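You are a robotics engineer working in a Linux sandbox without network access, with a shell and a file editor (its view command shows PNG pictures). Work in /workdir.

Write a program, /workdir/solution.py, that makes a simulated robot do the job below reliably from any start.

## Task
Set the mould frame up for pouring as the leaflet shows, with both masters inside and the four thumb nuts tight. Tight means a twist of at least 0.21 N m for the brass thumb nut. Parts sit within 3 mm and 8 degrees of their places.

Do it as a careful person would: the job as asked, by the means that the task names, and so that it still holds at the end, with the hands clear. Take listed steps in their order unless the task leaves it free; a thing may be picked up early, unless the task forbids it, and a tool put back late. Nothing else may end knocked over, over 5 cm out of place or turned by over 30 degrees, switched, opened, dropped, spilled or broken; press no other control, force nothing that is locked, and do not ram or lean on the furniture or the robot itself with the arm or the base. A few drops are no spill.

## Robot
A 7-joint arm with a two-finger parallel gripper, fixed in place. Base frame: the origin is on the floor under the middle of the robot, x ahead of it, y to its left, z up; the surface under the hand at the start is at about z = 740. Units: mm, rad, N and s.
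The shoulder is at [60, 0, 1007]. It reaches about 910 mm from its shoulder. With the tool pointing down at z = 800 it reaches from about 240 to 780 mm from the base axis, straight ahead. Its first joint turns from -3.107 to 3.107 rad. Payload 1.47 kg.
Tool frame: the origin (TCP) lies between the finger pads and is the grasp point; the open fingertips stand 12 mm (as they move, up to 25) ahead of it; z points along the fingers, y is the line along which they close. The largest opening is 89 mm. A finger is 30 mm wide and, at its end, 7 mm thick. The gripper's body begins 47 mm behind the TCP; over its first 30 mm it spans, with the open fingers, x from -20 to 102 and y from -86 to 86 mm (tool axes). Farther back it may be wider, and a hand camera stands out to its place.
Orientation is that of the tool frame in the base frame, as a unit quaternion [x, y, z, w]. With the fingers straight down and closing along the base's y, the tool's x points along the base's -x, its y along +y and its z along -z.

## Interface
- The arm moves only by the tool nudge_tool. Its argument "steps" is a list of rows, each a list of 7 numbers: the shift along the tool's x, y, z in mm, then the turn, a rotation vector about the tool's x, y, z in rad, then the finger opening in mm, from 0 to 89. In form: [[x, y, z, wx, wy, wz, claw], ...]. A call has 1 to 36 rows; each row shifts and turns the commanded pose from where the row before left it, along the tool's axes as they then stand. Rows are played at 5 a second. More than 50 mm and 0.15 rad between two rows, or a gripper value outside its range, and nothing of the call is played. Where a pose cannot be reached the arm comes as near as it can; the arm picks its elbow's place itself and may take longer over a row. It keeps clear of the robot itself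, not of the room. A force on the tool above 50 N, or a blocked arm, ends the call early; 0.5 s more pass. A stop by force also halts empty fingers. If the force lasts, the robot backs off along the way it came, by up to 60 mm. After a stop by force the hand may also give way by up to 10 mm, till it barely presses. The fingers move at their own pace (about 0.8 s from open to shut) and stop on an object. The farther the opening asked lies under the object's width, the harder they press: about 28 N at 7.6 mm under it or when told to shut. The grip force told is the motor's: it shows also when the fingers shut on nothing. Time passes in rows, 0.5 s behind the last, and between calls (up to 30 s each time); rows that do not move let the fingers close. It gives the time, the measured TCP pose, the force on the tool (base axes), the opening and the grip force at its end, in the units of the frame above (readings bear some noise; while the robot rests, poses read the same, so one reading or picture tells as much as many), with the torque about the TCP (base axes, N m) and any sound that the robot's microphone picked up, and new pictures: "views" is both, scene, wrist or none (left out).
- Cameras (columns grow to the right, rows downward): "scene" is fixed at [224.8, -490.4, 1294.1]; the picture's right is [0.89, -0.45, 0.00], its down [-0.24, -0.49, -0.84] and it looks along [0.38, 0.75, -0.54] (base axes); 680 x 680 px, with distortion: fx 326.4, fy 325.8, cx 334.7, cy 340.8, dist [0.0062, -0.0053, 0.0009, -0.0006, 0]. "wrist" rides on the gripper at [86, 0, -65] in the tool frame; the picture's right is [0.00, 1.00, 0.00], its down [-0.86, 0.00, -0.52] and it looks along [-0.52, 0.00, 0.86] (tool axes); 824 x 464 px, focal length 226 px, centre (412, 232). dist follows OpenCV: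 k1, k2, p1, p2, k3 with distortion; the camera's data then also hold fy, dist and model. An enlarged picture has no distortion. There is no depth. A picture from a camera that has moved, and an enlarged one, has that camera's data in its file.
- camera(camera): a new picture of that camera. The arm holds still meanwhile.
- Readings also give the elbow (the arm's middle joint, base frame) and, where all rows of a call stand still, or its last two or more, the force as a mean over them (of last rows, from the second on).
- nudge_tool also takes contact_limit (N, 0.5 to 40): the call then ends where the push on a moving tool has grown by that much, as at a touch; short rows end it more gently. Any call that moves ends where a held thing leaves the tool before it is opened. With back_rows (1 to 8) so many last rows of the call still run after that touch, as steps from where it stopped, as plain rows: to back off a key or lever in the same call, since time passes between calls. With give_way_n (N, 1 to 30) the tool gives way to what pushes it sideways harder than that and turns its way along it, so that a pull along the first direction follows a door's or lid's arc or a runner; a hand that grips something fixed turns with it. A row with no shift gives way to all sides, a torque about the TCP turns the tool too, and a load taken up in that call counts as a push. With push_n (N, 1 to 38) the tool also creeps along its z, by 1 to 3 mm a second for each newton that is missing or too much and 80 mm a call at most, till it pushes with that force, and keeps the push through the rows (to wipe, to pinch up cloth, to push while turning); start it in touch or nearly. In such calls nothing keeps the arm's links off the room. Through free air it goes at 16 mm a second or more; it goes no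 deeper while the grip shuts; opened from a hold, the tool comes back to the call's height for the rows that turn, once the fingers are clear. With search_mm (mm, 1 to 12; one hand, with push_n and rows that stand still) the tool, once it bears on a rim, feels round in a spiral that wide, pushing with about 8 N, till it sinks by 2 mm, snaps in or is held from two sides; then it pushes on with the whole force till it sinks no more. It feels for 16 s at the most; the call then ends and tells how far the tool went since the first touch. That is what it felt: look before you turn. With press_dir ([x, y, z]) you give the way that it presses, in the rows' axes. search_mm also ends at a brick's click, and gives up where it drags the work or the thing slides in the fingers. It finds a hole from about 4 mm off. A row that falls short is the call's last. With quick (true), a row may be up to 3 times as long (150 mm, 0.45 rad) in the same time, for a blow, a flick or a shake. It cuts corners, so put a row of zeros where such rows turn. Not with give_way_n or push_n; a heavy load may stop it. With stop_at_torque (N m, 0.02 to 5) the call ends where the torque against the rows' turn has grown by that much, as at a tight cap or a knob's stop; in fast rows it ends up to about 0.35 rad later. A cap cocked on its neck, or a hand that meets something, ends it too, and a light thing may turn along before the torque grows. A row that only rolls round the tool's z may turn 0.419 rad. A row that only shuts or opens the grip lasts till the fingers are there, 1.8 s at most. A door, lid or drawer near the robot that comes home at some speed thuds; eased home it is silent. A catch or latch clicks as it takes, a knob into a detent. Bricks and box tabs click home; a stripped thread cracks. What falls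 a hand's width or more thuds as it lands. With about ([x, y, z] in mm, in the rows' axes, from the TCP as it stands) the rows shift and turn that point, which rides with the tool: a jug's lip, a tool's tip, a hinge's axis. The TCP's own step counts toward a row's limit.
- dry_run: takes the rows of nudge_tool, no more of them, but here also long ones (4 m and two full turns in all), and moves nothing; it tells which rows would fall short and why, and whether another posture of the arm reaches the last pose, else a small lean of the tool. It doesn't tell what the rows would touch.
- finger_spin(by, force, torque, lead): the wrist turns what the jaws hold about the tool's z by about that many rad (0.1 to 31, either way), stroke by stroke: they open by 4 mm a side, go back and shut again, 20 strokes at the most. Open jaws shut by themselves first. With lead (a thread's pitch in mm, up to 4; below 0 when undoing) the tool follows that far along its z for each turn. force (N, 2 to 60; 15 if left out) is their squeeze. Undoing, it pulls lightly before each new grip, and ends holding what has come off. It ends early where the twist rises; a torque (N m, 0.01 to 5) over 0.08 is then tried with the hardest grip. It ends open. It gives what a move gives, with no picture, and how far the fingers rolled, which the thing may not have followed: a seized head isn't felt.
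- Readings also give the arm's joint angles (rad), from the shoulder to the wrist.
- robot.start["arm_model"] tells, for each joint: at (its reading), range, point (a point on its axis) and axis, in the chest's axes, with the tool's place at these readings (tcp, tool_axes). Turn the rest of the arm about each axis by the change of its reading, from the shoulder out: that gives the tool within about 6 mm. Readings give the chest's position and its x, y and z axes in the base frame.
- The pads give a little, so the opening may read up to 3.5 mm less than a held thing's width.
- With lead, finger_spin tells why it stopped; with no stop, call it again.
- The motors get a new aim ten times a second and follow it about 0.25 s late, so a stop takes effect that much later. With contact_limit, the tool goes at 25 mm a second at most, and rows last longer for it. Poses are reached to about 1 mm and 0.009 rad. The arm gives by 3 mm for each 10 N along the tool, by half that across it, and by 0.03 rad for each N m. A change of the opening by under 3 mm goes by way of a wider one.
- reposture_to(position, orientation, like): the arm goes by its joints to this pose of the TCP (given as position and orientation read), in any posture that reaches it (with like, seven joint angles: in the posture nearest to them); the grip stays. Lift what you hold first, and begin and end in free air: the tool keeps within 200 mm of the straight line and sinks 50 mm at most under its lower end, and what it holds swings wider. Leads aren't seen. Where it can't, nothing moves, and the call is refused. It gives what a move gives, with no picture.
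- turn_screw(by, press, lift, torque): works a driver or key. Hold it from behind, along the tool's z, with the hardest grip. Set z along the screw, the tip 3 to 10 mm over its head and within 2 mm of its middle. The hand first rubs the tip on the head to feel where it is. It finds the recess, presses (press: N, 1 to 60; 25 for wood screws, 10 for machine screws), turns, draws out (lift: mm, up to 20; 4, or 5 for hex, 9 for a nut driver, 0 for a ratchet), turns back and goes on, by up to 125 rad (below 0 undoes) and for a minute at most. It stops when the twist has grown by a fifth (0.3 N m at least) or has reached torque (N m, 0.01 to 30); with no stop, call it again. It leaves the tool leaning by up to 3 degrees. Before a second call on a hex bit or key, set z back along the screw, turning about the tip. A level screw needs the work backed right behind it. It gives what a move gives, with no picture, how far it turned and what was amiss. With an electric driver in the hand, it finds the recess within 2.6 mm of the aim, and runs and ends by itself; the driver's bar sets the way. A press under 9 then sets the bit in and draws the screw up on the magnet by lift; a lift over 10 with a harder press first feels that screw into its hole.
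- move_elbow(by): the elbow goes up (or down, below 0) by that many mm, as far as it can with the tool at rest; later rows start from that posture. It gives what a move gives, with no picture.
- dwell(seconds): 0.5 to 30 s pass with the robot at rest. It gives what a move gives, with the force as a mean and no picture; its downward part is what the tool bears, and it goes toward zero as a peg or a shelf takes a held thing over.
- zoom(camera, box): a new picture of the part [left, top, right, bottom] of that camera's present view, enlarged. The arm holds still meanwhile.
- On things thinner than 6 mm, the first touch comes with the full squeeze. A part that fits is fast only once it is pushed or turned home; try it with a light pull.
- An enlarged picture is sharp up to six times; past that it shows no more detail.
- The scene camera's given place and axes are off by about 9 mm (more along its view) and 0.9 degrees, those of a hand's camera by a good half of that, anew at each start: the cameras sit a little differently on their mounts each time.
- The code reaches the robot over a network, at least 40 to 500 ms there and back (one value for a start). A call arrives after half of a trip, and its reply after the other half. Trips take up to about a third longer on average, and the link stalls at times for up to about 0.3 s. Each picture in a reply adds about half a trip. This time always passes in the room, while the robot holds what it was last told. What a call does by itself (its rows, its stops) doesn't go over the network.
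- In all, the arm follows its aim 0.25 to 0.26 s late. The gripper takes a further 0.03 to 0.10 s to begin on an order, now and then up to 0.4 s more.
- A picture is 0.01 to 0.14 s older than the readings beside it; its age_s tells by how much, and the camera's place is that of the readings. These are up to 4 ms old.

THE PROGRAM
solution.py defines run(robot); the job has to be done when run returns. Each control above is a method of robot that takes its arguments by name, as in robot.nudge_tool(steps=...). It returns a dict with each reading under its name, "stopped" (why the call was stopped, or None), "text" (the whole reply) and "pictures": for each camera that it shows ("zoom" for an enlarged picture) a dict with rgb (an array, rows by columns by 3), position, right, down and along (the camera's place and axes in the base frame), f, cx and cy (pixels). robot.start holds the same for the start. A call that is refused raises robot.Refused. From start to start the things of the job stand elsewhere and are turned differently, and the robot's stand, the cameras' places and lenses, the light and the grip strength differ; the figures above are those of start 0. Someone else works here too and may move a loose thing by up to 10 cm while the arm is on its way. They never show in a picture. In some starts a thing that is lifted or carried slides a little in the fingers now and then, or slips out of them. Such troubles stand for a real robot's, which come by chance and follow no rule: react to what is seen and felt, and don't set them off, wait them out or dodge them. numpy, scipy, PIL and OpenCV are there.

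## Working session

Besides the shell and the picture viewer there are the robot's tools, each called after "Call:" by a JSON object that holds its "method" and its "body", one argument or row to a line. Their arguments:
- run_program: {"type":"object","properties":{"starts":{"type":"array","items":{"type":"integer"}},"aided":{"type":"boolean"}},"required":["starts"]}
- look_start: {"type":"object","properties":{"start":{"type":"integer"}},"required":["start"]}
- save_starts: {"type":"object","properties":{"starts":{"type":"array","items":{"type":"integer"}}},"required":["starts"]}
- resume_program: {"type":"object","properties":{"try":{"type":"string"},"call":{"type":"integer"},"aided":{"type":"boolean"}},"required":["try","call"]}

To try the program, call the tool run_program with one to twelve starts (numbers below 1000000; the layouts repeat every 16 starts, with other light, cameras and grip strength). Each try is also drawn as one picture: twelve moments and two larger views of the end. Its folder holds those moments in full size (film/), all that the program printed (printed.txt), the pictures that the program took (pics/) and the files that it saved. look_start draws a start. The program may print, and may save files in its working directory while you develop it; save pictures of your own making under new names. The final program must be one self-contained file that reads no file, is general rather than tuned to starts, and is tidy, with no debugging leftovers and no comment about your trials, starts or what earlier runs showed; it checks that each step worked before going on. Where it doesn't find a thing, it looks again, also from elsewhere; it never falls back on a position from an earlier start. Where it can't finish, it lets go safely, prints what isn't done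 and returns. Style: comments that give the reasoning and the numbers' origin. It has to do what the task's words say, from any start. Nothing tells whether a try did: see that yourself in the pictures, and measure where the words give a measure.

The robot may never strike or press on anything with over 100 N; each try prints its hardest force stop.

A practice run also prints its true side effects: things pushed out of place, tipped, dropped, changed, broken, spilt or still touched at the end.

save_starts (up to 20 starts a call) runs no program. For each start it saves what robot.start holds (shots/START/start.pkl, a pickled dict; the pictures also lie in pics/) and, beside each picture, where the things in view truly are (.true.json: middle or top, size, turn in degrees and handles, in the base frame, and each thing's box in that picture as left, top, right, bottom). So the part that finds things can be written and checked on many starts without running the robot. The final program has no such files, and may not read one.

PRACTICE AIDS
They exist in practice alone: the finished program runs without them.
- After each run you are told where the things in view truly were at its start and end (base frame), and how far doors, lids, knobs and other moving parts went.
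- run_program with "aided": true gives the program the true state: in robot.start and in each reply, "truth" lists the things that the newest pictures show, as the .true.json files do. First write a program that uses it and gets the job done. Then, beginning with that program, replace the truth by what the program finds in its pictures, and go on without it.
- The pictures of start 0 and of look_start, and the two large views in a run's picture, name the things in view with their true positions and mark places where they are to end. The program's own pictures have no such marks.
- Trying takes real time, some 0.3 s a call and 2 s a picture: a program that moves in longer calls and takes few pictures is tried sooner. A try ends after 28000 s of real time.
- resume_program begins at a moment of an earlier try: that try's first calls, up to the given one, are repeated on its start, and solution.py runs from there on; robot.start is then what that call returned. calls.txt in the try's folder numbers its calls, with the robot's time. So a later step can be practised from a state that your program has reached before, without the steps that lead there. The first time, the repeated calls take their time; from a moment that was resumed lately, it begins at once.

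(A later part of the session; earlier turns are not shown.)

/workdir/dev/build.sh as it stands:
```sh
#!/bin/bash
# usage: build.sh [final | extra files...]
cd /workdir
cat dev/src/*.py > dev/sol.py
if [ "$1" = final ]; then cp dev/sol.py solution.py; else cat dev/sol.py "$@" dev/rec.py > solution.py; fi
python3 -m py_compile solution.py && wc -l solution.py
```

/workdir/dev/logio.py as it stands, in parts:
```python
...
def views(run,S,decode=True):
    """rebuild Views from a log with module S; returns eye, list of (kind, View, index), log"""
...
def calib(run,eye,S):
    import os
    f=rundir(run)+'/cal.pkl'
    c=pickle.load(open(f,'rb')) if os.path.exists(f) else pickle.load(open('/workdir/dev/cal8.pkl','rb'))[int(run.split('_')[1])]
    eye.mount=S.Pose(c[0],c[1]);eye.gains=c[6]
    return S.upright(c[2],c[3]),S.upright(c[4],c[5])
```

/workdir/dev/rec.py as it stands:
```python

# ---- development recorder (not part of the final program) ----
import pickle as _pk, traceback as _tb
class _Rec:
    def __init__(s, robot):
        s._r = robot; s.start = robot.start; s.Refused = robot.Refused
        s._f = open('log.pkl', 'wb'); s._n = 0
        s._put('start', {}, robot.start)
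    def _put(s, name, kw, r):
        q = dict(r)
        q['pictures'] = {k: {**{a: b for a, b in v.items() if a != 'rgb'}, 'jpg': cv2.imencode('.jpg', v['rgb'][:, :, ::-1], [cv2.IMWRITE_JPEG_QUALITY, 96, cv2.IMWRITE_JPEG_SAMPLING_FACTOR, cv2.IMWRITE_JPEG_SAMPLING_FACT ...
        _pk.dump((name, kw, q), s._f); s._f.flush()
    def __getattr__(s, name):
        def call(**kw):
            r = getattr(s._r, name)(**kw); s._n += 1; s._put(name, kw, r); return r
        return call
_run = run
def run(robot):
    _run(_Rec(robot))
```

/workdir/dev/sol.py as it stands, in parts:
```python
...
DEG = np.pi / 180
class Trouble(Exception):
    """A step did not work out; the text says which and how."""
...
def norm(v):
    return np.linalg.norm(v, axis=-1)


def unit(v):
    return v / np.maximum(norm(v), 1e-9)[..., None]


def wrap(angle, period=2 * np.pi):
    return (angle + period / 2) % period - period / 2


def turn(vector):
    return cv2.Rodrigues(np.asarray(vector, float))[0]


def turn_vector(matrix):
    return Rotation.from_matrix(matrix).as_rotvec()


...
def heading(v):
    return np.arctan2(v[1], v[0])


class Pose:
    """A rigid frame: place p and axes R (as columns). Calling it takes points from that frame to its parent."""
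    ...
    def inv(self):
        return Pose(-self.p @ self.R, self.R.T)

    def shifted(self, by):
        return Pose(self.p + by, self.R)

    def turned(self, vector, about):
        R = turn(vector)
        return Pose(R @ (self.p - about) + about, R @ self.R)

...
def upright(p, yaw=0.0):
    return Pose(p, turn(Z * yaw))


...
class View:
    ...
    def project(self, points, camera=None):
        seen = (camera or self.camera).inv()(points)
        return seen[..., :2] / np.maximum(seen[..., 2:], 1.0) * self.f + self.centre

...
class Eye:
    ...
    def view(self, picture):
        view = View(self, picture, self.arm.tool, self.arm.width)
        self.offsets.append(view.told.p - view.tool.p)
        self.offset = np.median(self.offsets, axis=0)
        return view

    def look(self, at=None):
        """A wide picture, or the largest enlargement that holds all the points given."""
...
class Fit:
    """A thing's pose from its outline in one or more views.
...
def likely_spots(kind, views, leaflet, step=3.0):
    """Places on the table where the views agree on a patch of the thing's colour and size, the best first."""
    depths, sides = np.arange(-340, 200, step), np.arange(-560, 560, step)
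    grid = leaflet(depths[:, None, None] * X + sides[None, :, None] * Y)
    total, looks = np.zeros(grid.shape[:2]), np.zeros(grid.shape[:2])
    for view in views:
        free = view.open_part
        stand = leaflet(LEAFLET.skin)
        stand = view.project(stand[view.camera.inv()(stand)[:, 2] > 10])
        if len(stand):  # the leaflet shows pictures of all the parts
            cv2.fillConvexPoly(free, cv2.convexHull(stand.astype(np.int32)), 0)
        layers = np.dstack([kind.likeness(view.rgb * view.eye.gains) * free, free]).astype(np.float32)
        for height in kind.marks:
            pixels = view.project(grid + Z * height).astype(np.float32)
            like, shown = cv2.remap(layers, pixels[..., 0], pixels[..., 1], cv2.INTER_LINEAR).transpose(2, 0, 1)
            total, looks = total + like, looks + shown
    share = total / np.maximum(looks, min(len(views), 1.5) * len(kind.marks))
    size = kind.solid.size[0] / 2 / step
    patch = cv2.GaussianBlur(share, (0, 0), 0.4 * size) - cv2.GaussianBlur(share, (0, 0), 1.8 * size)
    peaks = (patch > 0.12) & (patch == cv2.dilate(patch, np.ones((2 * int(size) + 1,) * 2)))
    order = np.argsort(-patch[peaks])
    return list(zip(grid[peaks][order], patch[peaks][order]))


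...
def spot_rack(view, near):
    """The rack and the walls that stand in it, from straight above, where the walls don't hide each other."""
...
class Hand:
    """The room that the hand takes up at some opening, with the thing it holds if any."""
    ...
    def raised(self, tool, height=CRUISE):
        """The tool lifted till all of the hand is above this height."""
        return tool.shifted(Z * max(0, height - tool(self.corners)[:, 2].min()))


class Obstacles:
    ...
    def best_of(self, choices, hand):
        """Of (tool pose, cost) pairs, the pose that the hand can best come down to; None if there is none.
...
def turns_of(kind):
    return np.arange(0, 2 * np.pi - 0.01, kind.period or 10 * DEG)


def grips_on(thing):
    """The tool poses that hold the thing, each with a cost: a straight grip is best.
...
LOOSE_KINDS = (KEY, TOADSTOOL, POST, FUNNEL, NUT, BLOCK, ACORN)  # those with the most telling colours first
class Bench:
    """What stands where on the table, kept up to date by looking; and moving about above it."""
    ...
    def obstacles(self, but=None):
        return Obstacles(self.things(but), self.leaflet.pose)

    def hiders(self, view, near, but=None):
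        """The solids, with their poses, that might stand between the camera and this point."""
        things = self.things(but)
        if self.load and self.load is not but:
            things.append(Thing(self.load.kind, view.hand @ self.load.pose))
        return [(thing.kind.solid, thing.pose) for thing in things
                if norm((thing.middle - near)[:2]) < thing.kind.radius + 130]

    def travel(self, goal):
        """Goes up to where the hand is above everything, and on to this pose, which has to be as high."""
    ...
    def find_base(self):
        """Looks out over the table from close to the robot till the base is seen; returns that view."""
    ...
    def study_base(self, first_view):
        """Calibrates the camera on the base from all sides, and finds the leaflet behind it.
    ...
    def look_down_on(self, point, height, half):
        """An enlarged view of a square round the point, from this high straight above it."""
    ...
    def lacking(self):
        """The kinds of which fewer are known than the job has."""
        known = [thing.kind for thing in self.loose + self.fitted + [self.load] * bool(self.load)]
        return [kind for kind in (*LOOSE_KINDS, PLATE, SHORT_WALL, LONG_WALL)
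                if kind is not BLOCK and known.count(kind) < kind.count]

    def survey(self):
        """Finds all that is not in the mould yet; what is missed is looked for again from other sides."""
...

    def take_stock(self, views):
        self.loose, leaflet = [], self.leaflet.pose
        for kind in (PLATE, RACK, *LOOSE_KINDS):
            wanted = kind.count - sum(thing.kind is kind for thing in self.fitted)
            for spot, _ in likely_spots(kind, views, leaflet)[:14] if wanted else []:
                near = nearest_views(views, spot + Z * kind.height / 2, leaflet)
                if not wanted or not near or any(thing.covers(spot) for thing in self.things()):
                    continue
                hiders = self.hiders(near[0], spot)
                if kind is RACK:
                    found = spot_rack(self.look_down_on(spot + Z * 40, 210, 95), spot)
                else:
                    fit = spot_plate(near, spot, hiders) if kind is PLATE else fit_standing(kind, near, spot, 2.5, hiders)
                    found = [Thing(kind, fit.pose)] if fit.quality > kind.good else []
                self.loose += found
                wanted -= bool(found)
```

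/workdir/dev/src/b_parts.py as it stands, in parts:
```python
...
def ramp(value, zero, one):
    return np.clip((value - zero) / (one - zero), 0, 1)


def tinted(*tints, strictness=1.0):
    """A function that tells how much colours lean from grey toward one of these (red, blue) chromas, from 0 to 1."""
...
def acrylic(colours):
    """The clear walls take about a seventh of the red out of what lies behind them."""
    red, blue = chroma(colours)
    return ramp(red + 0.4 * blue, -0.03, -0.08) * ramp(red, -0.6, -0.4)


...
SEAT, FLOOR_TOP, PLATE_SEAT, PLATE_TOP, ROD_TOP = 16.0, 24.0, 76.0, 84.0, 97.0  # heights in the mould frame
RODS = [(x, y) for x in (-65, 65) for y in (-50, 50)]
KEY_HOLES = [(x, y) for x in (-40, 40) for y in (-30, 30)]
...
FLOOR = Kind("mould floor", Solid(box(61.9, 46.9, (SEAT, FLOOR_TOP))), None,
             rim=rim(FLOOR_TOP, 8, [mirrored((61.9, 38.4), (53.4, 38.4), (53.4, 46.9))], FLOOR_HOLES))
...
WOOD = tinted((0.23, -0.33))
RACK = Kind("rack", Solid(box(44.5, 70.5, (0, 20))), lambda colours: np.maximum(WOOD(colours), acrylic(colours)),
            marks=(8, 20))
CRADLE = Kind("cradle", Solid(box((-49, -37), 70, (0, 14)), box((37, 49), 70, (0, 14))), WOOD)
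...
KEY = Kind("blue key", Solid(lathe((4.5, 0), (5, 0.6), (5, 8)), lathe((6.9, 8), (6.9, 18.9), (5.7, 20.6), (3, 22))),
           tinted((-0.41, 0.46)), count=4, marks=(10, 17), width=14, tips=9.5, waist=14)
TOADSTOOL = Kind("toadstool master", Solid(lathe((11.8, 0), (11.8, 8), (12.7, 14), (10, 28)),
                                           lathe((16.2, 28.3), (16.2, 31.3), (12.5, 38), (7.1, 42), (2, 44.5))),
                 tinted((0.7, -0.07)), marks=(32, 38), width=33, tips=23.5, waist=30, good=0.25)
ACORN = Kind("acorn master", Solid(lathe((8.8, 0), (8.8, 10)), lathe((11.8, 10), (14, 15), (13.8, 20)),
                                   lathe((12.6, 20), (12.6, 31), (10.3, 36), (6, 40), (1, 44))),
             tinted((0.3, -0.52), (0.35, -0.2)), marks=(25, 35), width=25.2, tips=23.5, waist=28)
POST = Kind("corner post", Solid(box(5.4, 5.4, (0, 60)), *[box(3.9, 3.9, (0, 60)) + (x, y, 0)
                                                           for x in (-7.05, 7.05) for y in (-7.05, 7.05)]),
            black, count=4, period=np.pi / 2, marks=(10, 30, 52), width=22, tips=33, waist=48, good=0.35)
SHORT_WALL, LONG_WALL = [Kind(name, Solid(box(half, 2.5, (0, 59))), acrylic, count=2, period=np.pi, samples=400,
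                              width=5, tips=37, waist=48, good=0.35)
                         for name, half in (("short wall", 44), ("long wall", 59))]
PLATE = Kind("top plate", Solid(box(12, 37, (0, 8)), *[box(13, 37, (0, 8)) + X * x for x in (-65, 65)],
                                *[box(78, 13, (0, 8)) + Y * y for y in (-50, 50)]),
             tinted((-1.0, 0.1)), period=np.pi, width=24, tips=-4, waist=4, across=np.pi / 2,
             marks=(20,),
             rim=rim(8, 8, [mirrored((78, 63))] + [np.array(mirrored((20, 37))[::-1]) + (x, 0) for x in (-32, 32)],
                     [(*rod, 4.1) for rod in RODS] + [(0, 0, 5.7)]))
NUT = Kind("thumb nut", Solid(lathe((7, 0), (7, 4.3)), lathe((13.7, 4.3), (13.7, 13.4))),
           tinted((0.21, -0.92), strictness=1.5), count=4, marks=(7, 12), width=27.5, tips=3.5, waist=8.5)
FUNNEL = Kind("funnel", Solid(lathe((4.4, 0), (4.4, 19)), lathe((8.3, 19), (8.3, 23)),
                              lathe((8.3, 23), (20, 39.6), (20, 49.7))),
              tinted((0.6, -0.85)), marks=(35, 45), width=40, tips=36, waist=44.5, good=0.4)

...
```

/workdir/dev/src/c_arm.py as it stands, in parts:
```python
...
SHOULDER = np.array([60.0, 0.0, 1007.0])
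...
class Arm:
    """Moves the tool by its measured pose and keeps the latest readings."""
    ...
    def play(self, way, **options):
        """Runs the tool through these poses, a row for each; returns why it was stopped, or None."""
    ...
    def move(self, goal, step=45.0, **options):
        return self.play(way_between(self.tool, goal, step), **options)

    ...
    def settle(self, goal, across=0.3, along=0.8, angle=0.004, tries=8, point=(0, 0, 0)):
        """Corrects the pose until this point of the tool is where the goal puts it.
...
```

View /workdir/pics/m.png

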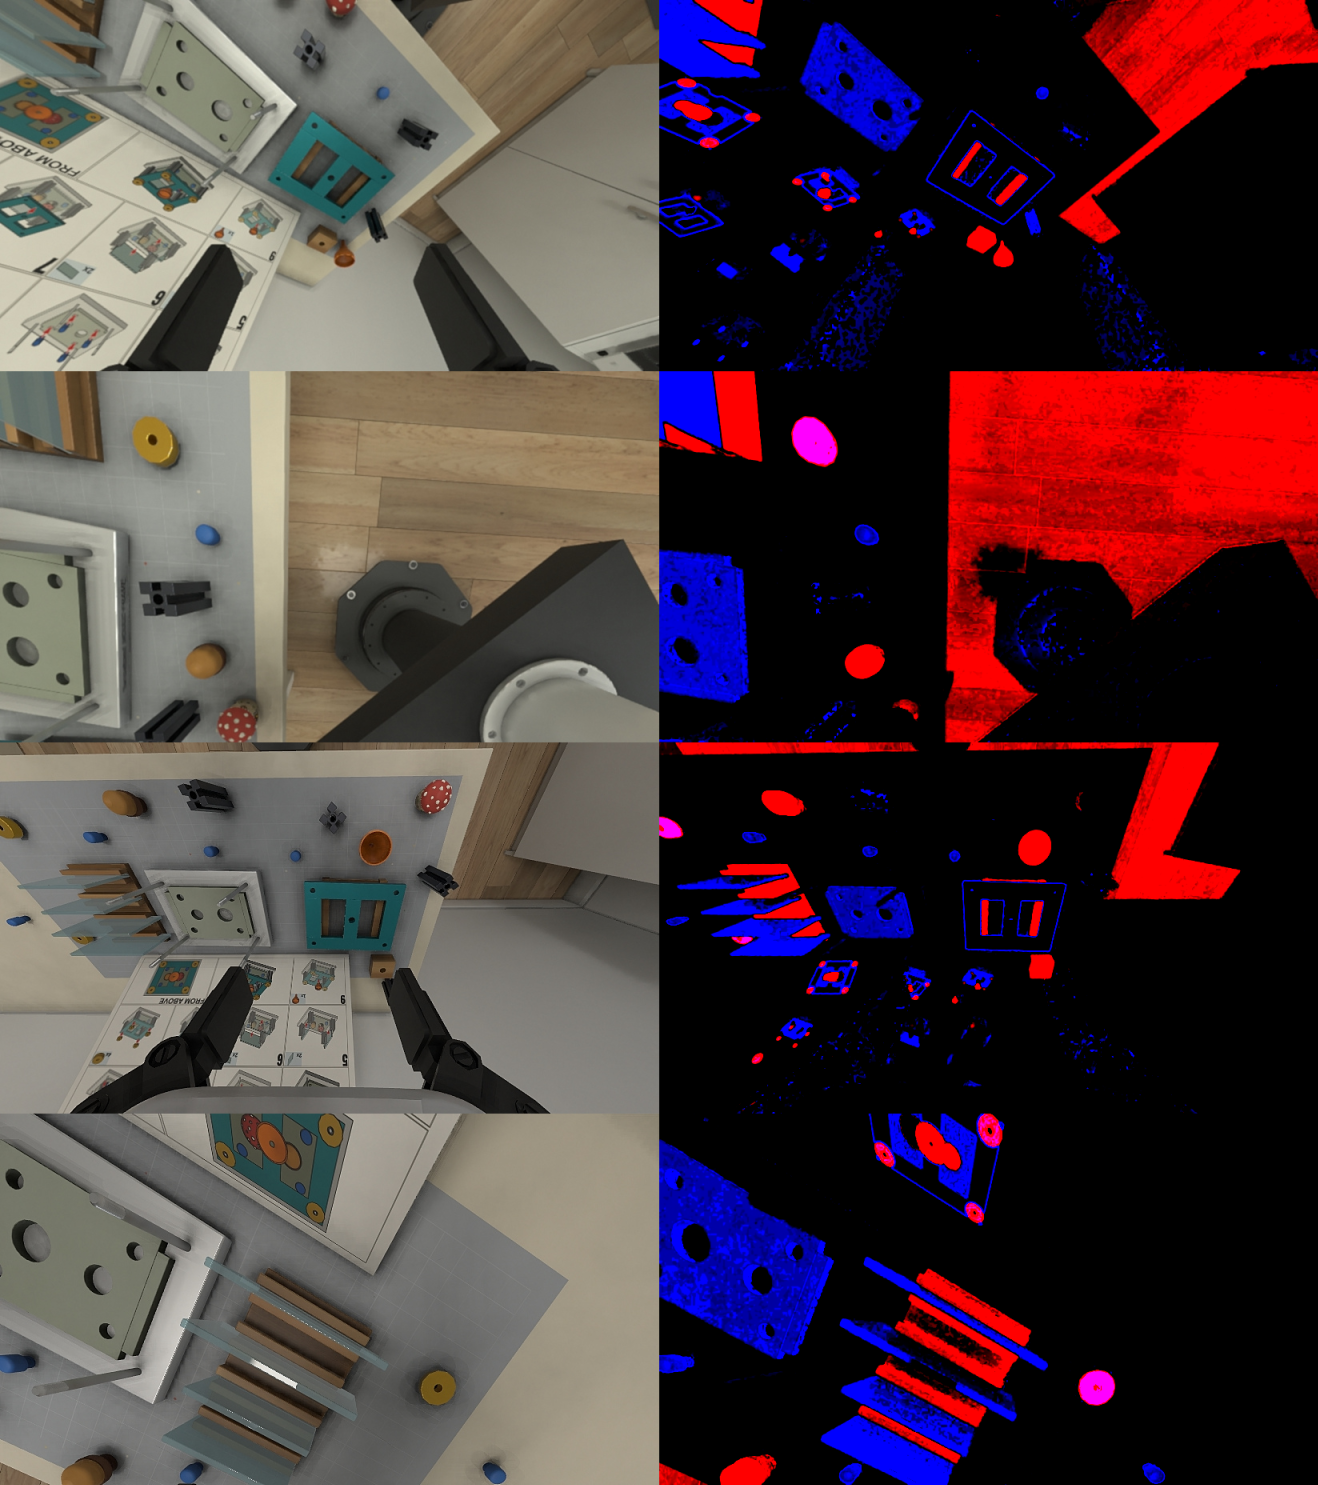

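```bash
cd /workdir/dev && python3 - <<'E'
s=open('src/b_parts.py').read()
s=s.replace("return ramp(red + 0.4 * blue, -0.03, -0.08) * ramp(red, -0.6, -0.4)","return ramp(red + 0.3 * blue, -0.04, -0.085) * ramp(red, -0.6, -0.4) * ramp(abs(blue - 0.1), 0.16, 0.12)")
s=s.replace("            marks=(8, 20))","            marks=(4, 30, 60))")
open('src/b_parts.py','w').write(s)
s=open('src/f_find.py').read()
s=s.replace("total, looks = np.zeros(grid.shape[:2]), np.zeros(grid.shape[:2])","sums = np.zeros((len(kind.marks), *grid.shape[:2], 2))")
s=s.replace('''        for height in kind.marks:
            pixels = view.project(grid + Z * height).astype(np.float32)
            like, shown = cv2.remap(layers, pixels[..., 0], pixels[..., 1], cv2.INTER_LINEAR).transpose(2, 0, 1)
            total, looks = total + like, looks + shown
    share = total / np.maximum(looks, min(len(views), 1.5) * len(kind.marks))
''','''        for total, height in zip(sums, kind.marks):
            total += cv2.remap(layers, view.project(grid + Z * height).astype(np.float32), None, cv2.INTER_LINEAR)
    share = (sums[..., 0] / np.maximum(sums[..., 1], min(len(views), 1.5))).min(0)
''')
open('src/f_find.py','w').write(s)
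E
cat src/*.py > sol.py; OMP_NUM_THREADS=1 python3 -c "
from logio import *
import sol as S
from sol import *
for r in ('10_0','10_5','8_1','8_4','8_7','8_12','8_14','8_15'):
    eye,V,L=views(r,S);base,leaf=calib(r,eye,S)
    W=V[14:19] if r[0]=='1' else [V[0],V[17],V[22],V[23]]
    c=np.mean([t['centre'] for t in L[0][2]['truth'] if 'wall' in t['name']],0)
    print(r,[((p-c)[:2].round(),float(round(s,2))) for p,s in likely_spots(RACK,W,leaf)][:4])
    print('    ',[(k.name[:4],[float(round(s,2)) for p,s in likely_spots(k,W,leaf)][k.count-1:k.count+1]) for k in (*LOOSE_KINDS,PLATE)])
"
```

```text
10_0 [(array([32.,  6.]), 0.53), (array([-424.,  356.]), 0.34), (array([-425.,   78.]), 0.33), (array([-475.,  428.]), 0.18)]
     [('blue', [0.74, 0.14]), ('toad', [0.44]), ('corn', [0.5, 0.42]), ('funn', [0.54, 0.49]), ('thum', [0.64, 0.25]), ('wood', [0.7, 0.63]), ('acor', [0.79, 0.69]), ('top ', [0.46])]
10_5 [(array([18., 18.]), 0.5), (array([ -79., -258.]), 0.44), (array([-406.,   69.]), 0.4), (array([-458.,  370.]), 0.35)]
     [('blue', [0.74]), ('toad', [0.68]), ('corn', [0.55, 0.47]), ('funn', [0.74, 0.44]), ('thum', [0.64, 0.37]), ('wood', [0.73, 0.65]), ('acor', [0.77, 0.68]), ('top ', [0.44])]
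8_1 [(array([32., 13.]), 0.65), (array([-239., -102.]), 0.57), (array([-522.,  358.]), 0.56), (array([-486.,  143.]), 0.45)]
     [('blue', [0.74]), ('toad', [0.62]), ('corn', [0.61, 0.37]), ('funn', [0.72, 0.37]), ('thum', [0.61, 0.31]), ('wood', [0.75, 0.57]), ('acor', [0.75, 0.61]), ('top ', [0.42])]
8_4 [(array([-216.,   41.]), 0.58), (array([ 30., -17.]), 0.5), (array([-215.,  467.]), 0.49), (array([-216., -127.]), 0.38)]
     [('blue', [0.4]), ('toad', [0.62]), ('corn', [0.54, 0.39]), ('funn', [0.47, 0.41]), ('thum', [0.75, 0.17]), ('wood', [0.74, 0.64]), ('acor', [0.78, 0.71]), ('top ', [0.43])]
8_7 [(array([ 6., -1.]), 0.59), (array([-231., -109.]), 0.51), (array([-160., -174.]), 0.47), (array([-351.,    1.]), 0.46)]
     [('blue', [0.71]), ('toad', [0.57]), ('corn', [0.59, 0.22]), ('funn', [0.5, 0.44]), ('thum', [0.53, 0.14]), ('wood', [0.73, 0.64]), ('acor', [0.77, 0.65]), ('top ', [0.45])]
8_12 [(array([-174., -140.]), 0.56), (array([-339.,   25.]), 0.53), (array([ 8., 39.]), 0.51), (array([-503.,  358.]), 0.48)]
     [('blue', [0.75]), ('toad', [0.63]), ('corn', [0.67, 0.26]), ('funn', [0.5, 0.38]), ('thum', [0.76, 0.23]), ('wood', [0.73, 0.64]), ('acor', [0.75, 0.62]), ('top ', [0.46])]
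8_14 [(array([ 268., -365.]), 0.72), (array([-1., -8.]), 0.61), (array([-357.,   14.]), 0.49), (array([-175., -173.]), 0.44)]
     [('blue', [0.58]), ('toad', [0.63]), ('corn', [0.49, 0.12]), ('funn', [0.51, 0.36]), ('thum', [0.71, 0.25]), ('wood', [0.73, 0.62]), ('acor', [0.75, 0.65]), ('top ', [0.45, 0.2])]
8_15 [(array([ 21., -18.]), 0.68), (array([-234.,  182.]), 0.49), (array([-234.,  479.]), 0.48), (array([-234.,  335.]), 0.47)]
     [('blue', [0.49, 0.21]), ('toad', [0.63]), ('corn', [0.63, 0.58]), ('funn', [0.48, 0.47]), ('thum', [0.77, 0.17]), ('wood', [0.76, 0.6]), ('acor', [0.77, 0.66]), ('top ', [0.45])]
```

```bash
cd /workdir/dev && python3 - <<'E'
s=open('src/b_parts.py').read()
s=s.replace("ramp(red, -0.6, -0.4)","ramp(red, -0.42, -0.3)")
s=s.replace("lambda colours: np.maximum(WOOD(colours), acrylic(colours)),\n            marks=(4, 30, 60))","acrylic, marks=(22, 40, 62))")
s=s.replace("tinted((0.6, -0.85))","tinted((0.75, -1.05))")
open('src/b_parts.py','w').write(s)
s=open('src/h_bench.py').read()
s=s.replace("found = spot_rack(self.look_down_on(spot + Z * 40, 210, 95), spot)","found = self.find_rack(spot)")
s=s.replace('''    def take_stock(''','''    def find_rack(self, near):
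        """The rack and its walls, from a look that is repeated till it is from right above them."""
        for _ in range(3):
            found = spot_rack(self.look_down_on(near + Z * 40, 220, 95), near)
            if not found or norm(found[0].pose.p - near) < 20:
                break
            near = found[0].pose.p
        return found

    def take_stock(''')
open('src/h_bench.py','w').write(s)
E
cat src/*.py > sol.py; OMP_NUM_THREADS=1 python3 -c "
from logio import *
import sol as S
from sol import *
for r in ('10_0','10_5','8_1','8_4','8_7','8_12','8_14','8_15'):
    eye,V,L=views(r,S);base,leaf=calib(r,eye,S)
    W=V[14:19] if r[0]=='1' else [V[0],V[17],V[22],V[23]]
    c=np.mean([t['centre'] for t in L[0][2]['truth'] if 'wall' in t['name']],0)
    print(r,[((p-c)[:2].round(),float(round(s,2))) for p,s in likely_spots(RACK,W,leaf)][:4],[float(round(s,2)) for p,s in likely_spots(FUNNEL,W,leaf)])
"
```

```text
10_0 [(array([42.,  4.]), 0.43)] [0.47, 0.3, 0.19, 0.15, 0.13]
10_5 [(array([48., 10.]), 0.34)] [0.71, 0.28, 0.14, 0.14, 0.13, 0.13]
8_1 [(array([26., 11.]), 0.72)] [0.66, 0.22, 0.13, 0.12]
8_4 [(array([ 36., -17.]), 0.52)] [0.4, 0.24, 0.17, 0.14]
8_7 [(array([  0., -12.]), 0.63), (array([ 224., -327.]), 0.29)] [0.4, 0.25]
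8_12 [(array([19., 32.]), 0.48)] [0.44, 0.23]
8_14 [(array([  9., -10.]), 0.65), (array([ 238., -361.]), 0.33)] [0.46, 0.21, 0.12]
8_15 [(array([ 18., -12.]), 0.73), (array([ -63., -327.]), 0.15)] [0.41, 0.28, 0.14]
```

```bash
cd /workdir/dev && cat > src/i_work.py <<'E'
# ---------------------------------------------------------------------------------------------------------------------
# Picking up and fitting
# ---------------------------------------------------------------------------------------------------------------------

class Seat:
    """A part's place in the mould frame, and how far the part sinks from the first possible touch till it is home."""

    def __init__(self, kind, spot, height, depth, yaw=0.0):
        self.kind, self.pose, self.depth = kind, upright((*spot, height), yaw), depth


# The leaflet's steps 2 to 9.
STEPS = [[Seat(KEY, hole, SEAT, 8) for hole in KEY_HOLES],
         [Seat(ACORN, (24, 0), SEAT, 8), Seat(TOADSTOOL, (-22, 0), SEAT, 8)],
         [Seat(POST, rod, SEAT, ROD_TOP - SEAT) for rod in RODS],
         [Seat(SHORT_WALL, (x, 0), SEAT, 60, np.pi / 2) for x in (-65, 65)],
         [Seat(LONG_WALL, (0, y), SEAT, 60) for y in (-50, 50)],
         [Seat(PLATE, (0, 0), PLATE_SEAT, ROD_TOP - PLATE_SEAT)],
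         [Seat(NUT, rod, PLATE_TOP, ROD_TOP - PLATE_TOP) for rod in RODS],
         [Seat(FUNNEL, (0, 0), PLATE_TOP - 19, 19)]]


def squared(hold, kind):
    """A part's pose in the tool frame once the flat pads have centred it and pressed it square."""
    axis = unit(hold.R[:, 2] * (1, 0, 1))
    pose = hold.turned(np.cross(hold.R[:, 2], axis), hold(Z * kind.waist))
    if kind.period:
        pose = pose @ Pose(R=turn(Z * wrap(heading(pose.R[1]), np.pi / 2)))
    return Pose(pose.p * (1, 0, 1), pose.R)


class Fitter:
    def __init__(self, robot):
        self.robot, self.arm = robot, Arm(robot)
        self.bench = Bench(self.arm)
        self.eye = self.bench.eye

    def close_look(self, thing, spread):
        view = self.eye.look(thing.middle + (thing.pose(thing.kind.solid.corners) - thing.middle) * 1.3)
        return Fit(thing.kind, [view], thing.pose, spread, thing.pose.R, hiders=self.bench.hiders(view, thing.middle, thing))

    def pick(self, thing):
        arm, bench, kind = self.arm, self.bench, thing.kind
        for spare in (14, 7):
            hand = Hand(kind.width + spare)
            tool = bench.obstacles(thing).best_of(grips_on(thing), hand)
            if tool:
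                break
        else:
            raise Trouble("can't get at it")
        grip = thing.pose.inv() @ tool
        arm.claw = kind.width + spare
        bench.travel(hand.raised(tool))
        fit = self.close_look(thing, (2, 2, 0, 0, 0, 0.04 * bool(kind.period)))
        print(kind.name, 'seen', (fit.pose.p - thing.pose.p).round(1), round(fit.quality, 2), round(fit.seen, 2), 'tilt', round(180 - grip.lean / DEG), end=' ')
        if fit.quality < kind.good:
            raise Trouble("not there")
        thing.pose = fit.pose
        tool = thing.pose @ grip
        arm.move(hand.raised(tool, thing.pose(kind.solid.corners)[:, 2].max() + 6), 25)
        if arm.move(tool, 5, contact_limit=4):
            raise Trouble("touch")
        arm.settle(tool, 0.5, 0.6, 0.01, 3)
        arm.grip(kind.width - 9)
        print('width', arm.width, arm.force)
        bench.loose.remove(thing)
        thing.pose = squared(arm.tool.inv() @ thing.pose, kind)
        bench.load = thing
        arm.move(arm.tool.shifted(20 * Z), 7)

    def check_load(self):
        load, arm = self.bench.load, self.arm
        held = arm.tool @ load.pose
        middle = held(load.kind.solid.middle)
        view = self.eye.look(middle + (held(load.kind.solid.corners) - middle) * 1.3)
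        pivot = view.hand(load.pose(Z * load.kind.waist))
        fits = [Fit(load.kind, [view], view.hand @ load.pose, spread, view.hand.R, pivot)
                for spread in ((0.5, 0.3, 0.2, 0.003, 0.01, 0.003 * bool(load.kind.period)), (3, 0.3, 3, 0.003, 0.1, 0.003 * bool(load.kind.period)))]
        for fit in fits:
            new = view.hand.inv() @ fit.pose
            print('   hold', (new.p - load.pose.p).round(2), (turn_vector(new.R @ load.pose.R.T) * 1e3).round(), round(fit.quality, 2), round(fit.seen, 2), end='')
        load.pose = view.hand.inv() @ fits[0].pose

    def check_base(self):
        base = self.bench.base
        plate = [thing for thing in self.bench.fitted if thing.kind is PLATE]
        kind, thing = (PLATE, plate[0]) if plate else (FLOOR, base)
        view = self.eye.look(thing.pose(kind.solid.corners * (1.1, 1.1, 1)))
        fit = Fit(kind, [view], thing.pose, (1, 1, 0, 0, 0, 0.005), hiders=self.bench.hiders(view, thing.middle, thing))
        print('   base', (fit.pose.p - thing.pose.p).round(2), round(wrap(fit.pose.yaw - thing.pose.yaw) * 1e3), round(fit.quality, 2), round(fit.seen, 2))
        return fit.pose @ thing.pose.inv() @ base.pose if fit.quality > 0.5 and fit.seen > 0.15 else base.pose

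    def place(self, seat):
        arm, bench, load = self.arm, self.bench, self.bench.load
        kind = load.kind
        spots = [bench.base.pose @ seat.pose @ upright((0, 0, 0), yaw) for yaw in turns_of(kind)]
        tool = bench.obstacles().best_of([(spot @ load.pose.inv(), 0) for spot in spots], Hand(kind.width + 6))
        if tool is None:
            raise Trouble("no room")
        spot = bench.base.pose.inv() @ tool @ load.pose
        bench.travel(Hand(arm.width, load).raised(tool))
        self.check_load()
        goal = bench.base.pose @ spot @ load.pose.inv()
        arm.move(goal.shifted(Z * (seat.depth + 8)), 20)
        goal = self.check_base() @ spot @ load.pose.inv()
        self.insert(seat, goal)
        arm.grip(kind.width + 6)
        load.pose = goal @ load.pose
        bench.load = None
        bench.fitted.append(load)
        arm.move(arm.tool.shifted(Z * (kind.height - kind.tips + 10)), 10)
        fit = self.close_look(load, (0.4, 0.4, 3, 0, 0, 0.02 * bool(kind.period)))
        print('   sits', (fit.pose.p - load.pose.p).round(2), round(fit.quality, 2), round(fit.seen, 2))

    def insert(self, seat, goal):
        arm, foot = self.arm, self.bench.load.pose.p
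        above = goal.shifted(Z * (seat.depth + 2))
        arm.move(above, 3, contact_limit=4)
        arm.settle(above, point=foot)
        print('   at', (arm.tool(foot) - goal(foot)).round(2), end='')
        arm.move(arm.tool.shifted(Z * (goal.p[2] - 2 - arm.tool.p[2])), 2.5, contact_limit=4)
        print(' in', (arm.tool(foot) - goal(foot)).round(2), arm.force, bool(arm.reply['stopped']))
        if arm.tool.p[2] - goal.p[2] > 2:
            arm.play([arm.tool] * 3, push_n=8, search_mm=3)
            print('   search', (arm.tool(foot) - goal(foot)).round(2), arm.force, arm.reply['text'][-250:])


E
cat > t_job.py <<'E'
def dump(b, name='cal.pkl'):
    import pickle; e=b.eye
    pickle.dump((e.mount.p,e.mount.R,b.base.pose.p,b.base.pose.yaw,b.leaflet.pose.p,b.leaflet.pose.yaw,e.gains,[(t.kind.name,t.pose.p,t.pose.R) for t in b.loose],[(t.kind.name,t.pose.p,t.pose.R) for t in b.fitted]),open(name,'wb'))
def run(robot):
    import os; print(os.getcwd(), os.path.exists('/workdir/dev'))
    w = Fitter(robot); b = w.bench
    print(b.study_base(b.find_base()))
    b.survey(); dump(b)
    print([k.name for k in b.lacking()], len(b.loose))
    for step in STEPS[:6]:
        for seat in step:
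            t = min([t for t in b.loose if t.kind is seat.kind], key=lambda t: norm(t.pose.p - SHOULDER))
            w.pick(t); w.place(seat); dump(b, f'state{robot._n}.pkl')
E
./build.sh dev/t_job.py
```

```text
1323 solution.py
```

Call:
{"method": "run_program", "body": {
  "starts": [4]
}}

```text
start 4: the program ran to its end; ended at 712 s after 511 calls; force stops 0; side effects: none; picture: runs/011_start4/film.png
truly, at the start (base frame, mm): mould frame base middle [458.0, -43.0, 788.0], turned -88.0 degrees; toadstool master middle [287.0, -54.0, 762.0], turned 148.0 degrees; acorn master middle [325.0, 4.0, 762.0], turned 116.0 degrees; blue register key middle [335.0, -92.0, 751.0], turned 57.0 degrees; blue register key middle [310.0, -177.0, 751.0], turned 55.0 degrees; blue register key middle [526.0, -329.0, 751.0], turned 37.0 degrees; blue register key middle [389.0, -368.0, 751.0], turned -74.0 degrees; slotted corner post middle [294.0, 172.0, 770.0], turned -118.0 degrees; slotted corner post middle [321.0, 101.0, 770.0], turned 74.0 degrees; slotted corner post middle [467.0, 288.0, 770.0], turned 168.0 degrees; slotted corner post middle [327.0, 54.0, 770.0], turned 72.0 degrees; short acrylic wall middle [368.0, -240.0, 778.0], turned -97.0 degrees; short acrylic wall middle [405.0, -245.0, 778.0], turned -97.0 degrees; long acrylic wall middle [441.0, -249.0, 778.0], turned -97.0 degrees; long acrylic wall middle [478.0, -254.0, 778.0], turned -97.0 degrees; teal top plate middle [464.0, 168.0, 758.0], turned -85.0 degrees
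truly, at the end (base frame, mm): mould frame base middle [450.0, -44.0, 788.0], turned -91.0 degrees; toadstool master middle [450.0, -22.0, 779.0], turned 167.0 degrees; acorn master middle [443.0, -62.0, 780.0], turned 35.0 degrees; blue register key middle [421.0, -4.0, 768.0], turned 85.0 degrees; blue register key middle [419.0, -83.0, 768.0], turned 77.0 degrees; slotted corner post middle [398.0, -109.0, 787.0], turned 97.0 degrees; slotted corner post middle [502.0, 19.0, 787.0], turned -2.0 degrees; slotted corner post middle [547.0, -110.0, 769.0], turned 1.0 degrees; slotted corner post middle [401.0, 22.0, 787.0], turned -9.0 degrees; short acrylic wall middle [459.0, 54.0, 756.0], turned 21.0 degrees; short acrylic wall middle [448.0, -160.0, 753.0], turned 81.0 degrees; long acrylic wall middle [413.0, -44.0, 799.0], turned -102.0 degrees; long acrylic wall middle [506.0, -92.0, 787.0], turned -84.0 degrees; teal top plate middle [457.0, -45.0, 841.0], turned -87.0 degrees; brass thumb nut middle [464.0, -420.0, 747.0], turned -126.0 degrees; brass thumb nut middle [570.0, -308.0, 747.0], turned -98.0 degrees
seen [-0.6  0.6  0. ] 0.86 0.95 tilt 0 width 4.8 [0.26 0.04 0.19]
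   hold [-0.4  -0.15 -0.1 ] [ 1. -1.  2.] 0.89 0.59   hold [ 0.77 -0.16 -1.59] [ 2. 46.  2.] 0.95 0.6   base [-1.18 -1.49  0.  ] 1 0.12 0.47
   at [-0.19 -0.31 62.27] in [ 1.18 -0.2  48.67] [-0.7  0.9  0.5] True
   search [-1.13 -1.   12.31] [-1.29  0.6   5.93]  the first touch: [-1.9, 1.1, -32.4]
chest position: [-0.2, -0.2, 1007.0]
chest axes: [[1.0, 0.0, 0.0], [0.0, 1.0, 0.0], [0.0, 0.0, 1.0]]
stopped in row 3: it sank and bears again, or is held from two sides; the commanded pose is now the measured one
   sits [-0.01 -0.28  3.15] 0.04 0.45
long wall seen [-0.6  0.1  0. ] 0.87 1.0 tilt 0 width 4.8 [0.14 0.05 0.03]
   hold [ 0.16 -0.09 -0.08] [3. 6. 0.] 0.92 0.57   hold [ 0.92 -0.07 -1.55] [ 2. 36.  0.] 0.88 0.59   base [-0.47 -0.47  0.  ] 0 0.35 0.3
   at [9.000e-02 3.000e-02 6.225e+01] in [ 0.86 -0.19 60.65] [-0.7 -0.2  0. ] True
   search [ 1.2  -0.29 57.75] [ 0.17 -0.46  7.35] elbow: [33.8, -3.4, 1303.9]
joints allow a turn about the tool's z of: [1.745, -5.236]
the tool went since the first touch: [-0.7, -0.8, -2.5]
chest position: [-0.3, -0.2, 1007.0]
chest axes: [[1.0, 0.0, 0.0001], [0.0, 1.0, 0.0], [-0.0001, 0.0, 1.0]]
   sits [0.01 0.11 5.94] 0.04 0.92
long wall seen [-0.5 -0.6  0. ] 0.85 1.0 tilt 0 width 4.7 [0.17 0.07 0.18]
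   hold [-0.58  0.02 -0.1 ] [ 1. -2.  1.] 0.91 0.58   hold [-0.04  0.04 -1.38] [ 1. 25.  1.] 0.91 0.59   base [2.05 0.17 0.  ] -1 0.11 0.26
   at [-0.42  0.44 62.37] in [ 0.18  1.11 60.08] [-0.8 -0.4  0.5] True
   search [-0.39  0.57 58.99] [ 0.39 -0.38  7.43] lbow: [127.0, -6.9, 1298.3]
joints allow a turn about the tool's z of: [1.571, -4.363]
the tool went since the first touch: [-1.3, -0.6, -1.3]
chest position: [-0.3, -0.2, 1007.0]
chest axes: [[1.0, 0.0, 0.0001], [0.0, 1.0, 0.0], [-0.0001, 0.0, 1.0]]
   sits [-0.55 -0.   -0.42] 0.38 0.85
top plate seen [1.1 0.2 0. ] 0.94 0.96 tilt 0 width 23.8 [-0.38  0.06  0.  ]
   hold [-0.36  0.11  0.17] [-2. -0.  2.] 0.7 0.79   hold [-0.43  0.11  0.22] [-2. -0.  2.] 0.7 0.79   base [ 0.02 -0.54  0.  ] 0 0.39 0.07
   at [-0.33  0.06 22.91] in [ 0.11  0.16 20.81] [-0.2 -0.2 -2.5] True
   search [ 0.5  -2.1  18.11] [-0.47  0.04  4.95] elbow: [97.1, -8.6, 1303.7]
joints allow a turn about the tool's z of: [3.142, -2.793]
the tool went since the first touch: [-0.2, -2.5, -2.6]
chest position: [-0.2, -0.2, 1007.0]
chest axes: [[1.0, 0.0, 0.0001], [0.0, 1.0, 0.0], [-0.0001, 0.0, 1.0]]
   sits [-0.01  0.23  1.77] 0.07 0.8
```

```bash
cd /workdir && grep -v "^chest\|^joints\|^$" runs/011_start4/printed.txt | cut -c1-220 | head -72; ls runs/011_start4/*.pkl | xargs -n1 basename | tr '\n' ' '
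```

```text
/workdir/runs/011_start4 True
True
rack 0.6 [-39.  22.   0.] 84.0
rack 0.67 [0. 0. 0.] 84.0
[] 22
blue key seen [0.  0.1 0. ] 0.98 1.0 tilt 0 width 13.7 [-0.01 -0.07  0.36]
   hold [0.39 0.18 0.02] [-0.  5. -0.] 0.96 0.62   hold [-0.04  0.17  0.82] [-1. 48. -0.] 0.96 0.62   base [-0.11 -0.44  0.  ] -1 0.87 0.92
   at [0.17 0.23 9.85] in [0.07 0.43 7.95] [-0.3  0.2  1.3] True
   search [-0.13  0.53  0.75] [-2.12  0.09  5.21] e the first touch: [-0.3, 0.0, -6.9]
stopped in row 3: it sank and bears again, or is held from two sides; the commanded pose is now the measured one
   sits [0.32 0.49 1.31] 0.99 0.75
blue key seen [-0.3  0.1  0. ] 0.99 1.0 tilt 0 width 13.5 [-0.18  0.17  0.01]
   hold [-0.5   0.11 -0.1 ] [-0.  2. -0.] 0.97 0.6   hold [-1.06  0.13  0.82] [ 0. 48. -0.] 1.0 0.6   base [-0.37 -0.68  0.  ] 1 0.96 0.44
   at [-0.73  0.04 10.48] in [-0.13 -0.06  0.68] [-0.8  0.   0. ] True
   sits [-0.06  0.27  1.08] 1.0 0.75
blue key seen [ 0.1 -0.4  0. ] 1.0 1.0 tilt 0 width 13.7 [ 0.14  0.32 -0.21]
   hold [-0.18  0.12  0.02] [-0. -1. -0.] 0.94 0.6   hold [-1.1   0.14  1.37] [-0. 55. -0.] 1.0 0.62   base [ 0.05 -0.1   0.  ] -2 0.93 0.72
   at [-0.22 -0.06 10.15] in [ 0.14 -0.54  0.86] [-0.3  0.3 -0.2] True
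   sits [ 0.36 -0.18  1.24] 1.0 0.76
blue key seen [-0.1 -0.1  0. ] 0.98 1.0 tilt 0 width 13.6 [0.33 0.11 0.05]
   hold [-0.27  0.13 -0.1 ] [-0.  5. -0.] 1.0 0.61   hold [-0.7   0.14  0.7 ] [-0. 48.  0.] 1.0 0.61   base [-0.55 -0.01  0.  ] 0 0.87 0.43
   at [-0.22  0.85  9.87] in [0.22 0.58 0.78] [-0.4  0.3  0.8] True
   sits [0.48 0.46 1.43] 1.0 0.32
acorn master seen [-0.1 -0.8  0. ] 0.9 1.0 tilt 0 width 23.9 [ 0.12  0.21 -0.19]
   hold [-0.09  0.05 -0.07] [-1.  2. -0.] 0.7 0.62   hold [ 0.63  0.08 -1.26] [ -0. -10.  -0.] 0.75 0.61   base [-0.56 -0.05  0.  ] 0 0.89 0.56
   at [-0.15 -0.18  9.85] in [ 0.25 -0.68  1.05] [-0.1  0.2  0.2] True
   sits [ 0.37 -0.7   0.96] 0.78 0.82
toadstool master seen [-0.5 -0.1  0. ] 0.44 1.0 tilt 0 width 31.7 [-0.15 -0.02  0.02]
   hold [-0.36 -0.04 -0.16] [ 0. -2.  0.] 0.23 0.86   hold [ 3.08 -0.01 -1.7 ] [ 0. 49.  0.] 0.35 0.85   base [-0.26 -0.39  0.  ] -2 0.94 0.43
   at [ 0.    0.3  10.72] in [0.   0.39 7.83] [ 0.5 -1.2  0.2] True
   search [ 0.83 -0.29  0.81] [-2.13 -0.23  7.24] ce the first touch: [0.7, -1.3, 0.2]
stopped in row 3: it sank and bears again, or is held from two sides; the commanded pose is now the measured one
   sits [ 0.69 -0.53  1.12] 0.49 0.71
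corner post seen [ 0.2 -0.1  0. ] 0.56 1.0 tilt 0 width 22.1 [0.11 0.1  0.1 ]
   hold [-0.92  0.2   0.15] [ -2. -12.   1.] 0.97 0.56   hold [-1.36  0.25  0.96] [-2.  7.  1.] 0.99 0.56   base [-0.16 -0.12  0.  ] 0 0.82 0.53
   at [1.500e-01 1.000e-02 8.372e+01] in [0.62 0.11 0.72] [-1.4  0.4 -0.6] True
   sits [-0.1  -0.01 -0.43] 0.97 0.7
corner post seen [ 0.2 -0.8  0. ] 0.58 1.0 tilt 0 width 22.1 [-0.2   0.11  0.  ]
   hold [-0.66  0.04  0.14] [  1. -10.  -0.] 0.72 0.55   hold [-1.07  0.02  0.86] [ 1.  4. -0.] 0.71 0.56   base [-0.05 -0.36  0.  ] -1 0.88 0.6
   at [ 0.16 -0.73 82.53] in [2.600e-01 7.000e-02 7.843e+01] [-0.4 -0.1 -0.5] True
   search [-3.73  1.86  0.33] [2.53 1.7  1.07] 
elbow: [156.5, 0.9, 1285.5]
the tool went since the first touch: [-4.4, 1.8, -0.1]
   sits [-0.    0.04  2.62] 0.08 0.7
corner post seen [-0.7  0.8  0. ] 0.6 1.0 tilt 0 width 21.8 [-0.05  0.21 -0.23]
   hold [-0.89  0.05  0.15] [  1. -12.  -0.] 0.99 0.56   hold [-1.29  0.04  0.85] [ 0.  3. -0.] 0.97 0.55   base [-1.41  1.09  0.  ] 14 0.92 0.32
   at [ 0.48  1.34 83.13] in [-1.000e-02  2.800e-01  3.433e+01] [-0.7 -0.9 -0.6] True
   search [-8.7   0.34  0.33] [-0.47 -1.16  5.35] 
elbow: [86.8, -8.3, 1303.3]
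the tool went since the first touch: [-9.4, 0.6, -0.3]
   sits [-0.22  0.    1.02] 0.04 0.81
corner post seen [-0.2 -0.4  0. ] 0.43 1.0 tilt 0 width 22.0 [ 0.18 -0.16  0.05]
   hold [-0.63 -0.05  0.19] [  1. -10.  -0.] 0.97 0.55   hold [-0.98 -0.03  0.81] [ 1.  3. -0.] 0.96 0.55   base [ 0.14 -0.66  0.  ] -1 0.27 0.35
   at [-0.53  0.17 82.69] in [ 0.74  0.21 80.7 ] [0.6 0.1 0.8] True
   search [-0.51 -2.14 46.19] [-0.16 -0.59  3.19] the first touch: [-1.4, -2.7, -34.1]
stopped in row 3: it sank and bears again, or is held from two sides; the commanded pose is now the measured one
   sits [ 0.   -0.1  -3.65] 0.07 0.68
short wall seen [-1.1  0.9  0. ] 0.85 0.6 tilt 0 width 4.8 [-0.12 -0.21  0.04]
   hold [-0.54  0.12 -0.1 ] [-2. -6.  1.] 0.93 0.57   hold [ 0.2   0.14 -1.06] [-2. 25.  1.] 0.93 0.59   base [-0.34 -0.96  0.  ] 1 0.16 0.47
   at [ 1.04  0.14 62.16] in [ 1.38  0.44 60.26] [-2.5  1.9 -0.4] True
   search [-1.34 -0.1  58.95] [-0.89  1.12  7.41] elbow: [72.9, -0.5, 1303.6]
the tool went since the first touch: [-3.7, -0.3, -1.2]
   sits [ 0.   -0.01  0.03] 0.07 0.43
short wall seen [-0.6  0.6  0. ] 0.86 0.95 tilt 0 width 4.8 [0.26 0.04 0.19]
   hold [-0.4  -0.15 -0.1 ] [ 1. -1.  2.] 0.89 0.59   hold [ 0.77 -0.16 -1.59] [ 2. 46.  2.] 0.95 0.6   base [-1.18 -1.49  0.  ] 1 0.12 0.47
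   at [-0.19 -0.31 62.27] in [ 1.18 -0.2  48.67] [-0.7  0.9  0.5] True
   search [-1.13 -1.   12.31] [-1.29  0.6   5.93]  the first touch: [-1.9, 1.1, -32.4]
stopped in row 3: it sank and bears again, or is held from two sides; the commanded pose is now the measured one
   sits [-0.01 -0.28  3.15] 0.04 0.45
long wall seen [-0.6  0.1  0. ] 0.87 1.0 tilt 0 width 4.8 [0.14 0.05 0.03]
   hold [ 0.16 -0.09 -0.08] [3. 6. 0.] 0.92 0.57   hold [ 0.92 -0.07 -1.55] [ 2. 36.  0.] 0.88 0.59   base [-0.47 -0.47  0.  ] 0 0.35 0.3
   at [9.000e-02 3.000e-02 6.225e+01] in [ 0.86 -0.19 60.65] [-0.7 -0.2  0. ] True
cal.pkl log.pkl state124.pkl state155.pkl state185.pkl state213.pkl state238.pkl state270.pkl state301.pkl state331.pkl state361.pkl state393.pkl state422.pkl state452.pkl state482.pkl state511.pkl state95.pkl 
```

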